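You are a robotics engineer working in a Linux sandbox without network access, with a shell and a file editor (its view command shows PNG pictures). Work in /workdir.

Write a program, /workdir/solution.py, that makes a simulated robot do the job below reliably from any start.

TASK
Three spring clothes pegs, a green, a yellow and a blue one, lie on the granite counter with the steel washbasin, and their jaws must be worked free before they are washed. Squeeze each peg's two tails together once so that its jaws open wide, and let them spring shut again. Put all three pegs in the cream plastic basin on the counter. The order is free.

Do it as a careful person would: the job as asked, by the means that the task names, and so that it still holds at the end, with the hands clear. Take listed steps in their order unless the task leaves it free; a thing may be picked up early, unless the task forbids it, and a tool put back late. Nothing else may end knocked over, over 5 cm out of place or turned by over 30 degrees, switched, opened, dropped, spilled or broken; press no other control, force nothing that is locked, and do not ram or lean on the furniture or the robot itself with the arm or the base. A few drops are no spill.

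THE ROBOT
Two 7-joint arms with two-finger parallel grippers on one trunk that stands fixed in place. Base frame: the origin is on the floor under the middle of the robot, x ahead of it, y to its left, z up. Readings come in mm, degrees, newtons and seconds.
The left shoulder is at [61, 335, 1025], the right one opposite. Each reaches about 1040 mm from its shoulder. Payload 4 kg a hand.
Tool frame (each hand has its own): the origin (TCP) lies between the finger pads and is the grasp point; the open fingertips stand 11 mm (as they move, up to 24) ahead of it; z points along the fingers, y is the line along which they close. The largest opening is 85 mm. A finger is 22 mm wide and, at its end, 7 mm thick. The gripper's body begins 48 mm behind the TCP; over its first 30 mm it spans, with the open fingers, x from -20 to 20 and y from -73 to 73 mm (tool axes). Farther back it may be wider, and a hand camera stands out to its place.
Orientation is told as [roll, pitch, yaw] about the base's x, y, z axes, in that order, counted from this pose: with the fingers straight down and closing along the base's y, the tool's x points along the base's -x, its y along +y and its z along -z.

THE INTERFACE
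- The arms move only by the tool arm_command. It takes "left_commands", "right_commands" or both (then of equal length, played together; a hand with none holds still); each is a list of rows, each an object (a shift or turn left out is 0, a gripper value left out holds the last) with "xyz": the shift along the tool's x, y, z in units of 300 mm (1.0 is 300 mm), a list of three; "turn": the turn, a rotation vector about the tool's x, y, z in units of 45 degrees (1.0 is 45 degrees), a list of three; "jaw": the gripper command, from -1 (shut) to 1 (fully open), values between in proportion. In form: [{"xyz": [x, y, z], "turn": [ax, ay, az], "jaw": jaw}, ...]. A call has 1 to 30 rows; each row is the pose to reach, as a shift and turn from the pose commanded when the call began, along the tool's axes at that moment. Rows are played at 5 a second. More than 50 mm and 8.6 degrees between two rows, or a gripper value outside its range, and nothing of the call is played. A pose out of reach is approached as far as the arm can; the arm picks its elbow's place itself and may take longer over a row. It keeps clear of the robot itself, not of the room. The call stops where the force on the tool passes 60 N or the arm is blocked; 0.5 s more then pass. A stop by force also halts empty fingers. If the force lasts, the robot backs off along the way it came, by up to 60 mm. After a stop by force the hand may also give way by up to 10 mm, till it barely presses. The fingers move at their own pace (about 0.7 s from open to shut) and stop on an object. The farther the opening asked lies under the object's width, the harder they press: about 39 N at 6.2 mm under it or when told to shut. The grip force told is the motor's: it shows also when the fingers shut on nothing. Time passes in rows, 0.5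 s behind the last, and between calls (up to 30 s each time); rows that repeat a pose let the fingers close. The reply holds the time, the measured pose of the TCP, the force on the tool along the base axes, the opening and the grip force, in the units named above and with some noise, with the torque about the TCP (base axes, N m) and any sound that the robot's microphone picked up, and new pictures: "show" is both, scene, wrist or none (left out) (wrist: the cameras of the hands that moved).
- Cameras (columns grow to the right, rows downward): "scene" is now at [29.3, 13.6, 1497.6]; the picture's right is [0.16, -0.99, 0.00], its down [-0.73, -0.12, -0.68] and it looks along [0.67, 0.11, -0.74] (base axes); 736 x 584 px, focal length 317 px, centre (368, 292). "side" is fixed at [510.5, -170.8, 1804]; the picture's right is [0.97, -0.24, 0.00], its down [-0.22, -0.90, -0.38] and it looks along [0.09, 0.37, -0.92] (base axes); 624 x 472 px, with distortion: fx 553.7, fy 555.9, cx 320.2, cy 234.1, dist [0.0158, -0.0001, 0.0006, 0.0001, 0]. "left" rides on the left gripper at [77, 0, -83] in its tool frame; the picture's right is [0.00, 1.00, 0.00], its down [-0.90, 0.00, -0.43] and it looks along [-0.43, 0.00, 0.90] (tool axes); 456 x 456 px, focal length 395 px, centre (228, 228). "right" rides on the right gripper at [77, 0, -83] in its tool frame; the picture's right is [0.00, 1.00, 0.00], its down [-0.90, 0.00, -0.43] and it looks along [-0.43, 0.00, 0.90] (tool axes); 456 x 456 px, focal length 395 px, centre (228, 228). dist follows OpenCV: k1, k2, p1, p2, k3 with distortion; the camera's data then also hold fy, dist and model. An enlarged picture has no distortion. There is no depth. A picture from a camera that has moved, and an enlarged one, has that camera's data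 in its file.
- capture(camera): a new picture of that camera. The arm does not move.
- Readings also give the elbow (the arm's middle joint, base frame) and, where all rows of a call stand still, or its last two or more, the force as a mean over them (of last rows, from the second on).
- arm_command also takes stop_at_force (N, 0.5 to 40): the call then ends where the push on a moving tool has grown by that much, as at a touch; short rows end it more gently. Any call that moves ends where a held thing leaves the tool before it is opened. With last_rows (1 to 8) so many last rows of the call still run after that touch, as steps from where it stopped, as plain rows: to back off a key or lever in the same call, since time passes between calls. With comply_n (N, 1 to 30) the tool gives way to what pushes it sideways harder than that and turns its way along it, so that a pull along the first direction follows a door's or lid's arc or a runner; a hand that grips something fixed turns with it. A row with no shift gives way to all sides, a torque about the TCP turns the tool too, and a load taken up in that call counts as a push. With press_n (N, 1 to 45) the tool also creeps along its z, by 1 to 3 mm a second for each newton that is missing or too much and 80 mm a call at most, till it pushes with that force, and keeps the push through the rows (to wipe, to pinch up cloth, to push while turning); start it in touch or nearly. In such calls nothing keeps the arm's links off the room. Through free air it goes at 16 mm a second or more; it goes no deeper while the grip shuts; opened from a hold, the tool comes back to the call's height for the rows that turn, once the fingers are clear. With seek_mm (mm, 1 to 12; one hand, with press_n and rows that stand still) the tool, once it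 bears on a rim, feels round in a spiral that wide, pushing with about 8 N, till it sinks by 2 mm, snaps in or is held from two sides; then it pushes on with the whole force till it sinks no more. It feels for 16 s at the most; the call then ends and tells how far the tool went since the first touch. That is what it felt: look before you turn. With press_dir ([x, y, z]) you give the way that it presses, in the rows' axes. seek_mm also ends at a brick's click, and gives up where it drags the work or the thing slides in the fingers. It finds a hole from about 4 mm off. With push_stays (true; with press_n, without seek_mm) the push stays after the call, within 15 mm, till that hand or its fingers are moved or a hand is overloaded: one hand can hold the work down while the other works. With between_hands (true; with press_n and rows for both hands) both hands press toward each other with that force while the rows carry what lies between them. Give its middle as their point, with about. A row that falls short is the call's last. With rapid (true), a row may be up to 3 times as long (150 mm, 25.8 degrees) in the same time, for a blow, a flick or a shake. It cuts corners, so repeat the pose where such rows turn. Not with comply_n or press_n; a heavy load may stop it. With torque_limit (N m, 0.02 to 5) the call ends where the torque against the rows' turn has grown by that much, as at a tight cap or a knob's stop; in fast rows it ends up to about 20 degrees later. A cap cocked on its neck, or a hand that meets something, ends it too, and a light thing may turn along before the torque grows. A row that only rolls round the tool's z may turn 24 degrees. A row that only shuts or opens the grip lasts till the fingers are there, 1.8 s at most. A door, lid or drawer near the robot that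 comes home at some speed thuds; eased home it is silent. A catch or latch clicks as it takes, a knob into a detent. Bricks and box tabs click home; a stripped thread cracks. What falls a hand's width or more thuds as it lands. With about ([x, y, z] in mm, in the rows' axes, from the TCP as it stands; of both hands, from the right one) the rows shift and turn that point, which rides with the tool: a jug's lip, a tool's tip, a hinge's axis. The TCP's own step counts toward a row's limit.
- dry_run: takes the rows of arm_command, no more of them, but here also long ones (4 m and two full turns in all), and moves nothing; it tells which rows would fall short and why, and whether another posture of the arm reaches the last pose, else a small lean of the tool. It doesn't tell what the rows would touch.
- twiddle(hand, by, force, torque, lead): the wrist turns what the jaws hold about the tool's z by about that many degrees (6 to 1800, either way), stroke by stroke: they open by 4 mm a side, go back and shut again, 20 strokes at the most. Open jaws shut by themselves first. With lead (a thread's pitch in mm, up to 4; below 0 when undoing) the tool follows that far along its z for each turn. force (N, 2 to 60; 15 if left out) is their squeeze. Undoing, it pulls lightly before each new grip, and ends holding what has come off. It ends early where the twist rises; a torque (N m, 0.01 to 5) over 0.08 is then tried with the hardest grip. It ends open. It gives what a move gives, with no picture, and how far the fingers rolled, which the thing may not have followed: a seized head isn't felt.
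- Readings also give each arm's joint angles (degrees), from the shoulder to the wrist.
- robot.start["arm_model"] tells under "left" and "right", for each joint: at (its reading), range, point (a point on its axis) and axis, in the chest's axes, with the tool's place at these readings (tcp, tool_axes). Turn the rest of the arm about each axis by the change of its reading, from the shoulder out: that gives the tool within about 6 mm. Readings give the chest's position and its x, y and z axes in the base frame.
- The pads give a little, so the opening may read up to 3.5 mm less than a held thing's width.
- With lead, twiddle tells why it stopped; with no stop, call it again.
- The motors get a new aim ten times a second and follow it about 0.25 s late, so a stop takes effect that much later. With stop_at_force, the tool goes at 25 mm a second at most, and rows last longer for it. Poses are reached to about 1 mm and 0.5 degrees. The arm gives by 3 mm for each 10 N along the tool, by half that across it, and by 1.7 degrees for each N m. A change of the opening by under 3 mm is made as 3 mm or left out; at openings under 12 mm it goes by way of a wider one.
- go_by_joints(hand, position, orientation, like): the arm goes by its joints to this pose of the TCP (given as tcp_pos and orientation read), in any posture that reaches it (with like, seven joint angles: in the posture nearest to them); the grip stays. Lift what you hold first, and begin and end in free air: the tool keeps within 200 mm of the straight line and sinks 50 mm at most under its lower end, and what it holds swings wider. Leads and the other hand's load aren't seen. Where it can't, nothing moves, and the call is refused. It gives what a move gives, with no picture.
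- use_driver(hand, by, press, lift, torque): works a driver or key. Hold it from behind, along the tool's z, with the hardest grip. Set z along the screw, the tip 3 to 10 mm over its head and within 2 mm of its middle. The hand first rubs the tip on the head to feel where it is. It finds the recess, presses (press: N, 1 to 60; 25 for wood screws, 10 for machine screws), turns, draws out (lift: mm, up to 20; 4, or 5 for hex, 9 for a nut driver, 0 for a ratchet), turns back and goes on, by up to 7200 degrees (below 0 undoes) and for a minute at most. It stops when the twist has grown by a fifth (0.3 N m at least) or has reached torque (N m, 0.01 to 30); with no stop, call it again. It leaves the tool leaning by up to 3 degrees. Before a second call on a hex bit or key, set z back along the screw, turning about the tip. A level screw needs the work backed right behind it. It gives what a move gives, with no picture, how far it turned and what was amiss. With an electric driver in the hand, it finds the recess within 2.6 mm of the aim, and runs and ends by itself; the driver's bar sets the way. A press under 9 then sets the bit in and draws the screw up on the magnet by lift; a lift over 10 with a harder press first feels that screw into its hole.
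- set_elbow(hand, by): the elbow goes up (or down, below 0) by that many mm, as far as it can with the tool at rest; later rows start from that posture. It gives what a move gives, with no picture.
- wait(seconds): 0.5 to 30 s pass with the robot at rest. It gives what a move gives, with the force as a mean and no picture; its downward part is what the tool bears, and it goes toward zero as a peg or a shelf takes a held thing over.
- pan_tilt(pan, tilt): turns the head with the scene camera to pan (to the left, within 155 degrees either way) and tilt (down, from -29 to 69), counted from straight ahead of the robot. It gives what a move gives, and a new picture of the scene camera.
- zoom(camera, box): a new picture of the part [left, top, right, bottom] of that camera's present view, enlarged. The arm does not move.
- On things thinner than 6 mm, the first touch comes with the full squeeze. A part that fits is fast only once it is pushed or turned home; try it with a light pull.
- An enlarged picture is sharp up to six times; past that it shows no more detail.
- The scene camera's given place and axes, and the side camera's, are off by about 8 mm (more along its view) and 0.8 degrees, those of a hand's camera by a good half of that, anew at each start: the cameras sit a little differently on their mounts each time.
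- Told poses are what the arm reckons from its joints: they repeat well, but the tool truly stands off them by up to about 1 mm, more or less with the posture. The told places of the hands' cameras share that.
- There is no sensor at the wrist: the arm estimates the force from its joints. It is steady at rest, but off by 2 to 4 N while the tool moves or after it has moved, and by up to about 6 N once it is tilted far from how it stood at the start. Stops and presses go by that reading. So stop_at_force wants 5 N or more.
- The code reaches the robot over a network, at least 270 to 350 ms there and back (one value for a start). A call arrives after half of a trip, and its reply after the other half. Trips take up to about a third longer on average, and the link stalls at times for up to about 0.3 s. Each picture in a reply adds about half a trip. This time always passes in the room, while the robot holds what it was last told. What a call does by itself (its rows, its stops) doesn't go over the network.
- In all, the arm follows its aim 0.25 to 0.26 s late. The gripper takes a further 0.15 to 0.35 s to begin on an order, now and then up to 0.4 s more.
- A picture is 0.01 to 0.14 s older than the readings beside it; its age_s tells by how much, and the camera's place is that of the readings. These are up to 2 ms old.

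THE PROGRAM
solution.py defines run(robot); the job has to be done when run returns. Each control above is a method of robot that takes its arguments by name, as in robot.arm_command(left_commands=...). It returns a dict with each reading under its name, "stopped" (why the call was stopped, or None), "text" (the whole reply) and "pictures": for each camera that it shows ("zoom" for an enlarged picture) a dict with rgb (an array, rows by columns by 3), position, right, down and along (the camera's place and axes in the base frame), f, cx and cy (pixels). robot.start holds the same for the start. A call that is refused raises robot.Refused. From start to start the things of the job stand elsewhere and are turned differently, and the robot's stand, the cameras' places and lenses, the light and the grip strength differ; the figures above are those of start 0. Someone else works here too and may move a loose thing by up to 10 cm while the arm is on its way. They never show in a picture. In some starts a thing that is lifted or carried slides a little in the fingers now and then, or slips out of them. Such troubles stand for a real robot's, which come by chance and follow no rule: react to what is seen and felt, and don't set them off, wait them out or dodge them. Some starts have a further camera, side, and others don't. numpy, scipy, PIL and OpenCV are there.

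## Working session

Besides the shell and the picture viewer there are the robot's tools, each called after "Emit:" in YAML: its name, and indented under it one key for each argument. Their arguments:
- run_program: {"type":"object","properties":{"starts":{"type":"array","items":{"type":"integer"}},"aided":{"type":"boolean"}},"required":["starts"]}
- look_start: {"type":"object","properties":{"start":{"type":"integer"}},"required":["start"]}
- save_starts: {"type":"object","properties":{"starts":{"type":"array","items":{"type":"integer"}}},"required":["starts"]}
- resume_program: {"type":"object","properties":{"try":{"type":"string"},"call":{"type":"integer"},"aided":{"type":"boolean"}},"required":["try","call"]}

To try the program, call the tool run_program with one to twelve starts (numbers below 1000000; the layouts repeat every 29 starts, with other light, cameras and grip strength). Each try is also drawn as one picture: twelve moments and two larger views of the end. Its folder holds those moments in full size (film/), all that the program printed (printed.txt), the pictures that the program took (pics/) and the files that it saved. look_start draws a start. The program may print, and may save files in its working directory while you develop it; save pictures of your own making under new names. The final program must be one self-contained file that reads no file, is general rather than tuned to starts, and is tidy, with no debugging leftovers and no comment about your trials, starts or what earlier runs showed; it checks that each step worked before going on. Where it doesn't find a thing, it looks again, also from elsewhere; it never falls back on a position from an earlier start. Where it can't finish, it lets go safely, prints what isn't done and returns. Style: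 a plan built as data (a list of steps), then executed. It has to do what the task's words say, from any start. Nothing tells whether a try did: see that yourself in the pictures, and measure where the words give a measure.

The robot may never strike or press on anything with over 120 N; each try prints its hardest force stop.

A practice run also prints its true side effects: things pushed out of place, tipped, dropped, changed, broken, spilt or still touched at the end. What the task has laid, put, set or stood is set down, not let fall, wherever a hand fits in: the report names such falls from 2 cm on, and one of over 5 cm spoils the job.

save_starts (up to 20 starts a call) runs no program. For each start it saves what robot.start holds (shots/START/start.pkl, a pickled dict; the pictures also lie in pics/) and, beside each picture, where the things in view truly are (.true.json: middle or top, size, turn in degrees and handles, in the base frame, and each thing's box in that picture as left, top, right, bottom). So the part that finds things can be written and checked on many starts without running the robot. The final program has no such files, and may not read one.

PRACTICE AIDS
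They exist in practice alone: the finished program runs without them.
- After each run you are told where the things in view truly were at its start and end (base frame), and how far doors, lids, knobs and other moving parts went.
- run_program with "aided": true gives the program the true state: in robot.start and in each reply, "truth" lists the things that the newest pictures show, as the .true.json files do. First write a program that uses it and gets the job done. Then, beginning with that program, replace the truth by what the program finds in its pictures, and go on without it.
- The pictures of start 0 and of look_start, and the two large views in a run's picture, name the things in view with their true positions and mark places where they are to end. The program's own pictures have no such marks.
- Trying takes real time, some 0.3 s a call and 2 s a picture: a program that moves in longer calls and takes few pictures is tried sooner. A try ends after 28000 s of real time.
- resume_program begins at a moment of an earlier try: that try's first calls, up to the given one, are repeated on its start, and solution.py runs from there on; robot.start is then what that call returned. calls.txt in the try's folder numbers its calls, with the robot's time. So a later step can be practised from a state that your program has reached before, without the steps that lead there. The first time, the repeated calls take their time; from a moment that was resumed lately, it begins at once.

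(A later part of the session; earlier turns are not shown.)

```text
truly, at the start (base frame, mm): clothes peg jaw middle [492.0, 370.0, 866.0], turned to -0.0 degrees (shut 0.0, open 17.0); clothes peg middle [501.0, 375.0, 866.0], turned -69.0 degrees; small basin middle [815.0, 62.0, 913.0], turned -90.0 degrees; clothes peg jaw middle [608.0, 113.0, 866.0], turned to -0.0 degrees (shut 0.0, open 17.0); clothes peg middle [617.0, 118.0, 866.0], turned -69.0 degrees; clothes peg jaw middle [510.0, 175.0, 866.0], turned to -0.0 degrees (shut 0.0, open 17.0); clothes peg middle [501.0, 172.0, 866.0], turned 105.0 degrees; body lotion pump middle [547.0, 506.0, 1030.0], slid to -0.0 (shut 0.0, open 13.0); soap sliver middle [575.0, 137.0, 863.0], turned -60.0 degrees; hand wash pump middle [625.0, 509.0, 1000.0], slid to -0.0 (shut 0.0, open 13.0); body lotion bottle middle [550.0, 510.0, 933.0], turned -40.0 degrees; nail brush middle [597.0, 434.0, 888.0], turned -28.0 degrees
truly, at the end (base frame, mm): clothes peg jaw middle [835.0, 42.0, 870.0], turned to -0.0 degrees (shut 0.0, open 17.0); clothes peg middle [833.0, 33.0, 870.0], turned 160.0 degrees; small basin middle [815.0, 62.0, 913.0], turned -90.0 degrees; clothes peg jaw middle [833.0, 59.0, 867.0], turned to -0.0 degrees (shut 0.0, open 17.0); clothes peg middle [834.0, 59.0, 876.0], turned 156.0 degrees; clothes peg jaw middle [843.0, 76.0, 870.0], turned to -0.0 degrees (shut 0.0, open 17.0); clothes peg middle [840.0, 66.0, 870.0], turned 159.0 degrees; soap sliver middle [575.0, 137.0, 863.0], turned -60.0 degrees; lid middle [1044.0, 88.0, 1090.0], turned -65.0 degrees; disinfectant bottle middle [1044.0, 88.0, 979.0], turned -65.0 degrees; wooden spatula middle [905.0, -300.0, 1032.0],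 turned -85.0 degrees; soap box middle [965.0, -272.0, 1050.0], turned -80.0 degrees; washbasin tap middle [807.0, 480.0, 1071.0], turned to 0.0 degrees (shut 0.0, open 120.0)
truly, parts that move: clothes peg jaw turns from 0 (shut) to 17 (open) degrees: -0 at the start, -0 to -0 on the way, -0 at the end; clothes peg jaw turns from 0 (shut) to 17 (open) degrees: -0 at the start, -0 to -0 on the way, -0 at the end; clothes peg jaw turns from 0 (shut) to 17 (open) degrees: -0 at the start, -0 to 2.8 on the way, 2.8 at the end; body lotion pump slides from 0 (shut) to 13 (open) mm: -0 at the start, -0 to -0 on the way, -0 at the end; hand wash pump slides from 0 (shut) to 13 (open) mm: -0 at the start, -0 to -0 on the way, -0 at the end; washbasin tap turns from 0 (shut) to 120 (open) degrees: 0 at the start, 0 to 0 on the way, 0 at the end; clothes peg jaw turns from 0 (shut) to 17 (open) degrees: 17 at the start, 17 to 17 on the way, 17 at the end; clothes peg jaw turns from 0 (shut) to 17 (open) degrees: -0 at the start, -0 to -0 on the way, -0 at the end
The tails of the blue peg were squeezed together to 8.1 mm.
The tails of the green peg were squeezed together to 8.1 mm.
The tails of the yellow peg were squeezed together to 8.1 mm.
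All three pegs are squeezed and lie in the basin.

start 555: the program ran to its end; ended at 301 s after 123 calls; force stops 0; side effects: none; picture: runs/020_start555/film.png
truly, at the start (base frame, mm): clothes peg jaw middle [539.0, 171.0, 866.0], turned to -0.0 degrees (shut 0.0, open 17.0); clothes peg middle [531.0, 176.0, 866.0], turned 57.0 degrees; small basin middle [815.0, 12.0, 913.0], turned -90.0 degrees; clothes peg jaw middle [592.0, 49.0, 866.0], turned to -0.0 degrees (shut 0.0, open 17.0); clothes peg middle [589.0, 40.0, 866.0], turned 153.0 degrees; clothes peg jaw middle [588.0, 10.0, 866.0], turned to -0.0 degrees (shut 0.0, open 17.0); clothes peg middle [589.0, 0.0, 866.0], turned 177.0 degrees; soap sliver middle [575.0, 87.0, 863.0], turned -60.0 degrees; body lotion pump middle [547.0, 456.0, 1030.0], slid to -0.0 (shut 0.0, open 13.0)
truly, at the end (base frame, mm): clothes peg jaw middle [843.0, 10.0, 870.0], turned to -0.0 degrees (shut 0.0, open 17.0); clothes peg middle [845.0, 20.0, 870.0], turned -21.0 degrees; small basin middle [815.0, 12.0, 913.0], turned -90.0 degrees; clothes peg jaw middle [840.0, 6.0, 881.0], turned to -0.0 degrees (shut 0.0, open 17.0); clothes peg middle [838.0, -3.0, 881.0], turned 156.0 degrees; clothes peg jaw middle [830.0, -6.0, 870.0], turned to -0.0 degrees (shut 0.0, open 17.0); clothes peg middle [828.0, -15.0, 870.0], turned 157.0 degrees; soap sliver middle [575.0, 87.0, 863.0], turned -60.0 degrees; lid middle [1044.0, 38.0, 1090.0], turned -65.0 degrees; disinfectant bottle middle [1044.0, 38.0, 979.0], turned -65.0 degrees; washbasin tap middle [807.0, 430.0, 1071.0], turned to 0.0 degrees (shut 0.0, open 120.0); nail brush middle [597.0, 384.0, 888.0], turned -28.0 degrees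; hand wash pump middle [624.0, 459.0, 1000.0], slid to -0.0 (shut 0.0, open 13.0); sponge middle [1065.0, 148.0, 894.0]; body lotion pump middle [547.0, 456.0, 1030.0], slid to -0.0 (shut 0.0, open 13.0); round soap cake middle [735.0, 436.0, 905.0], turned -90.0 degrees
truly, parts that move: clothes peg jaw turns from 0 (shut) to 17 (open) degrees: -0 at the start, -0 to -0 on the way, -0 at the end; clothes peg jaw turns from 0 (shut) to 17 (open) degrees: -0 at the start, -0 to -0 on the way, -0 at the end; clothes peg jaw turns from 0 (shut) to 17 (open) degrees: -0 at the start, -0 to -0 on the way, -0 at the end; body lotion pump slides from 0 (shut) to 13 (open) mm: -0 at the start, -0 to -0 on the way, -0 at the end; hand wash pump slides from 0 (shut) to 13 (open) mm: -0 at the start, -0 to -0 on the way, -0 at the end; clothes peg jaw turns from 0 (shut) to 17 (open) degrees: 17 at the start, 17 to 17 on the way, 17 at the end; clothes peg jaw turns from 0 (shut) to 17 (open) degrees: -0 at the start, -0 to -0 on the way, -0 at the end; clothes peg jaw turns from 0 (shut) to 17 (open) degrees: -0 at the start, -0 to -0 on the way, -0 at the end
The tails of the green peg were squeezed together to 8.5 mm.
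The tails of the blue peg were squeezed together to 8.0 mm.
The tails of the yellow peg were squeezed together to 8.5 mm.
All three pegs are squeezed and lie in the basin.
```

```bash
cd /workdir; python - <<'EOF'
import glob,cv2,numpy as np
ims=[]
for s in [20,21,22,23,24,25,26,27,28,100,205,555]:
    f=sorted(glob.glob(f'runs/020_start{s}/pics/*_left.png'))[-1]
    im=cv2.imread(f); im=cv2.resize(im[70:330,80:340],(312,312),interpolation=cv2.INTER_CUBIC)
    cv2.putText(im,str(s),(4,20),0,0.7,(0,0,0),4); cv2.putText(im,str(s),(4,20),0,0.7,(255,255,255),1); ims.append(im)
cv2.imwrite('v/a.png',np.vstack([np.hstack(ims[i:i+4]) for i in (0,4,8)]))
EOF
for s in 20 22 24 26 100 205; do echo "$s: $(ls runs/020_start$s/pics | grep left.png | sed 's/_left.png//' | tr '\n' ' ')"; done
```

```text
20: 000 005 008 011 013 016 018 024 028 033 036 039 047 053 061 064 070 073 075 078 080 083 088 091 095 099 101 108 114 121 124 128 131 134 141 146 152 154 157 159 161 163 
22: 000 005 008 011 013 016 018 023 026 031 035 038 046 052 059 062 067 070 073 080 086 093 096 102 104 107 109 111 114 118 127 133 135 140 146 148 160 162 164 166 169 171 175 178 184 190 195 198 200 202 204 206 
24: 000 005 008 011 013 016 018 024 030 033 038 042 045 059 062 064 067 069 072 077 080 087 093 100 103 107 111 113 120 126 133 135 140 143 145 157 159 161 163 166 168 173 175 182 187 193 195 197 199 201 204 
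26: 000 005 008 011 013 016 019 025 028 035 038 041 043 046 048 054 057 062 065 068 075 081 088 091 095 099 101 108 114 122 124 129 135 137 144 150 155 158 160 162 164 167 
100: 000 005 008 011 013 016 018 024 028 033 036 040 048 054 061 064 069 075 078 084 086 089 091 093 096 101 104 111 116 122 125 129 132 135 141 147 153 155 157 160 162 164 
205: 000 005 008 011 013 016 019 024 027 032 038 041 049 055 062 064 069 076 079 086 092 097 105 108 111 115 121 123 130 136 141 144 146 148 150 153 
```

View /workdir/v/a.png

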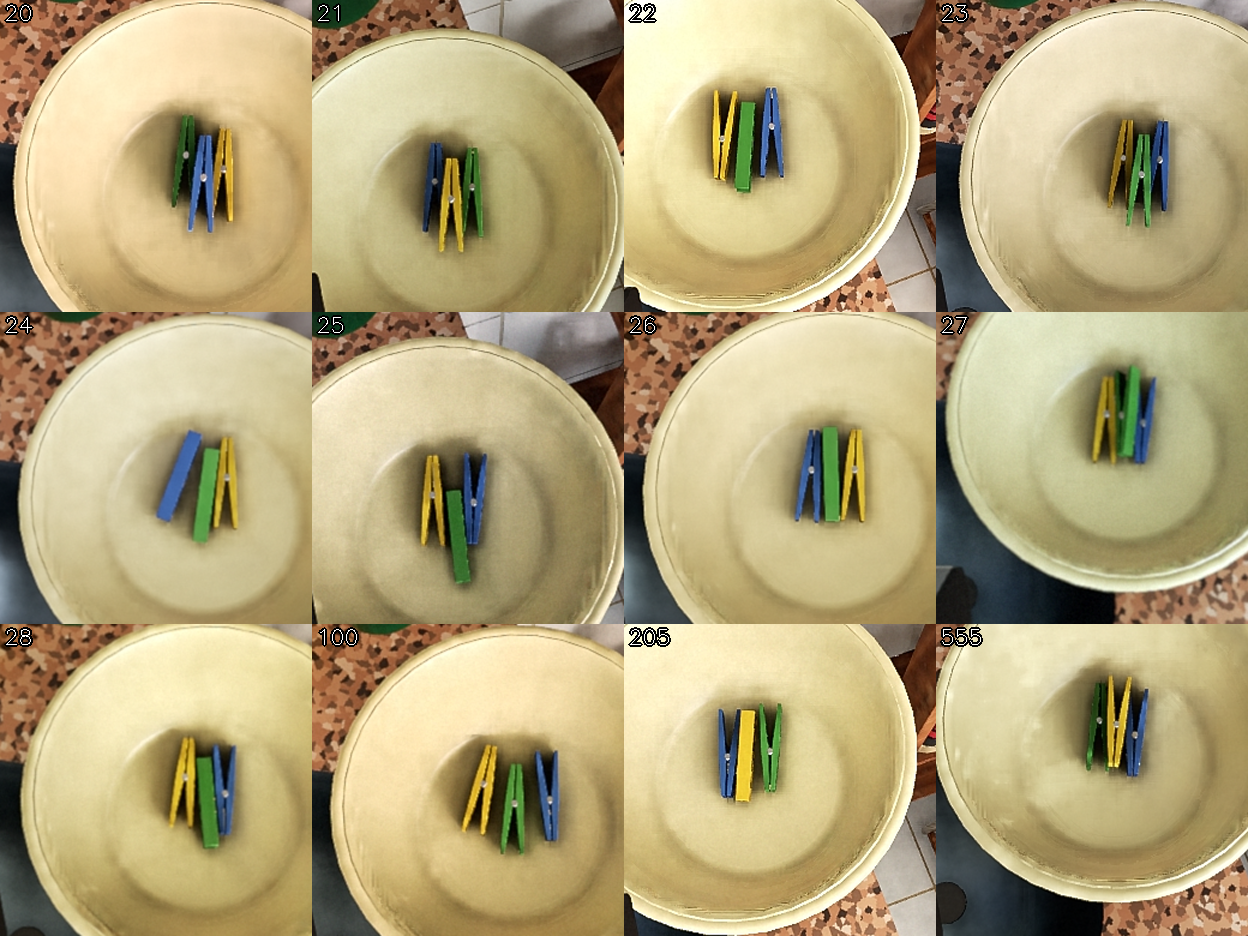

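```bash
cd /workdir && python - <<'EOF'
import glob,cv2,numpy as np
ims=[]
for s,ids in [(20,(61,64)),(22,(93,96)),(26,(25,28)),(100,(75,78))]:
    for i in ids:
        im=cv2.resize(cv2.imread(f'runs/020_start{s}/pics/{i:03d}_left.png'),(312,312),interpolation=cv2.INTER_AREA)
        t=f'{s} #{i}'; cv2.putText(im,t,(4,20),0,0.7,(0,0,0),4); cv2.putText(im,t,(4,20),0,0.7,(255,255,255),1); ims.append(im)
cv2.imwrite('v/a.png',np.vstack([np.hstack(ims[i:i+4]) for i in (0,4)]))
EOF
for s in 22 24; do echo == $s; awk '{printf "%s:%s:%s ", $1,$2,substr($4,1,3)}' runs/020_start$s/calls.txt | fold -w 4000 | cut -c1-2700; echo; done
```

```text
== 22
1:2.3:arm 2:3.9:arm 3:12.9:go_ 4:13.2:cap 5:18.5:go_ 6:18.9:cap 7:23.8:go_ 8:24.1:cap 9:26.4:go_ 10:26.8:cap 11:33.0:go_ 12:33.3:cap 13:37.8:go_ 14:38.1:cap 15:43.8:arm 16:46.4:arm 17:46.7:cap 18:53.1:arm 19:53.4:cap 20:55.9:arm 21:58.1:arm 22:60.0:arm 23:60.3:cap 24:62.1:arm 25:63.9:arm 26:64.2:cap 27:70.7:arm 28:71.0:cap 29:73.4:arm 30:75.4:arm 31:77.2:arm 32:79.0:arm 33:82.4:arm 34:82.7:cap 35:85.0:arm 36:89.4:arm 37:91.2:arm 38:93.4:arm 39:93.7:cap 40:95.9:arm 41:98.7:go_ 42:100.3:arm 43:102.5:arm 44:102.9:cap 45:109.3:arm 46:109.6:cap 47:112.0:arm 48:114.0:arm 49:115.8:arm 50:116.1:cap 51:118.1:arm 52:120.3:arm 53:120.7:cap 54:127.0:arm 55:127.3:cap 56:129.7:arm 57:131.7:arm 58:133.7:arm 59:135.7:arm 60:139.1:arm 61:139.4:cap 62:141.7:arm 63:146.1:arm 64:148.1:arm 65:150.3:arm 66:150.8:cap 67:152.6:arm 68:154.6:arm 69:156.9:go_ 70:158.5:arm 71:160.7:arm 72:161.0:cap 73:167.4:arm 74:167.7:cap 75:169.7:arm 76:172.1:arm 77:174.3:arm 78:176.8:go_ 79:177.1:cap 80:182.4:go_ 81:182.7:cap 82:187.7:go_ 83:188.0:cap 84:190.3:go_ 85:190.7:cap 86:196.8:go_ 87:197.1:cap 88:201.7:go_ 89:202.0:cap 90:206.8:go_ 91:209.2:arm 92:211.4:arm 93:211.7:cap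 94:213.9:arm 95:220.1:arm 96:221.8:arm 97:223.8:arm 98:225.7:arm 99:227.8:arm 100:228.2:cap 101:230.6:arm 102:240.4:go_ 103:242.5:arm 104:244.7:arm 105:245.0:cap 106:251.4:arm 107:251.7:cap 108:254.1:arm 109:256.1:arm 110:257.9:arm 111:258.2:cap 112:260.6:arm 113:270.8:go_ 114:272.4:arm 115:274.6:arm 116:274.9:cap 117:281.3:arm 118:281.6:cap 119:283.8:arm 120:285.8:arm 121:288.4:arm 122:290.0:arm 123:292.2:arm 124:293.8:arm 125:296.2:arm 126:298.4:arm 127:301.2:go_ 128:301.5:cap 129:306.9:go_ 130:307.1:cap 131:312.1:go_ 132:312.4:cap 133:314.8:go_ 134:315.1:cap 135:321.2:go_ 136:321.6:cap 137:326.1:go_ 138:326.4:cap 139:332.1:go_ 140:334.6:arm 141:336.9:arm 142:337.3:cap 143:343.7:arm 144:344.0:cap 145:346.4:arm 146:348.3:arm 147:350.1:arm 148:351.9:arm 149:355.1:arm 150:355.4:cap 151:357.7:arm 152:362.0:arm 153:364.0:arm 154:366.2:arm 155:366.6:cap 156:368.3:arm 157:370.3:arm 158:372.8:arm 159:376.2:go_ 160:376.5:cap 161:381.8:go_ 162:382.1:cap 163:387.0:go_ 164:387.4:cap 165:389.7:go_ 166:390.0:cap 167:396.2:go_ 168:396.5:cap 169:401.1:go_ 170:401.4:cap 

== 24
1:2.9:arm 2:4.5:arm 3:14.5:go_ 4:14.8:cap 5:20.2:go_ 6:20.6:cap 7:25.5:go_ 8:25.9:cap 9:28.3:go_ 10:28.6:cap 11:34.8:go_ 12:35.2:cap 13:39.8:go_ 14:40.1:cap 15:53.0:go_ 16:55.4:arm 17:57.7:arm 18:58.0:cap 19:60.5:arm 20:70.5:go_ 21:72.7:arm 22:73.0:cap 23:79.5:arm 24:79.8:cap 25:82.3:arm 26:84.4:arm 27:86.2:arm 28:86.6:cap 29:88.8:arm 30:91.2:arm 31:91.6:cap 32:98.1:arm 33:98.5:cap 34:100.8:arm 35:103.0:arm 36:105.3:arm 37:107.3:arm 38:109.0:arm 39:111.3:arm 40:112.9:arm 41:115.4:arm 42:117.9:arm 43:120.5:go_ 44:120.8:cap 45:126.2:go_ 46:126.5:cap 47:131.5:go_ 48:131.8:cap 49:134.2:go_ 50:134.5:cap 51:140.8:go_ 52:141.1:cap 53:145.7:go_ 54:146.1:cap 55:151.2:go_ 56:153.8:arm 57:156.3:arm 58:156.7:cap 59:163.1:arm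 60:163.5:cap 61:165.9:arm 62:168.0:arm 63:170.0:arm 64:172.1:arm 65:175.6:arm 66:176.0:cap 67:178.3:arm 68:182.8:arm 69:184.8:arm 70:187.1:arm 71:187.5:cap 72:189.3:arm 73:191.3:arm 74:197.6:go_ 75:199.2:arm 76:201.5:arm 77:201.9:cap 78:208.3:arm 79:208.7:cap 80:210.9:arm 81:213.2:arm 82:215.2:arm 83:215.6:cap 84:217.5:arm 85:219.8:arm 86:220.2:cap 87:226.7:arm 88:227.0:cap 89:229.4:arm 90:231.5:arm 91:234.0:arm 92:236.4:arm 93:239.8:arm 94:240.2:cap 95:242.5:arm 96:247.0:arm 97:249.0:arm 98:251.2:arm 99:251.5:cap 100:253.4:arm 101:255.4:arm 102:261.6:go_ 103:263.2:arm 104:265.5:arm 105:265.8:cap 106:272.2:arm 107:272.5:cap 108:274.8:arm 109:276.9:arm 110:278.9:arm 111:279.2:cap 112:281.1:arm 113:283.3:arm 114:283.6:cap 115:290.2:arm 116:290.5:cap 117:293.3:arm 118:295.4:arm 119:297.7:arm 120:299.4:arm 121:301.6:arm 122:303.2:arm 123:305.8:arm 124:308.2:arm 125:314.1:go_ 126:314.5:cap 127:319.9:go_ 128:320.3:cap 129:325.2:go_ 130:325.6:cap 131:327.9:go_ 132:328.3:cap 133:334.4:go_ 134:334.8:cap 135:339.4:go_ 136:339.8:cap 137:348.4:go_ 138:350.9:arm 139:353.3:arm 140:353.6:cap 141:360.1:arm 142:360.4:cap 143:362.9:arm 144:364.9:arm 145:367.8:arm 146:370.7:arm 147:374.2:arm 148:374.5:cap 149:376.8:arm 150:381.5:arm 151:383.9:arm 152:386.2:arm 153:386.6:cap 154:388.4:arm 155:390.5:arm 156:392.9:arm 157:395.8:go_ 158:396.2:cap 159:401.6:go_ 160:401.9:cap 161:406.8:go_ 162:407.2:cap 163:409.6:go_ 164:410.0:cap 165:416.3:go_ 166:416.6:cap 167:421.3:go_ 168:421.6:cap 
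```

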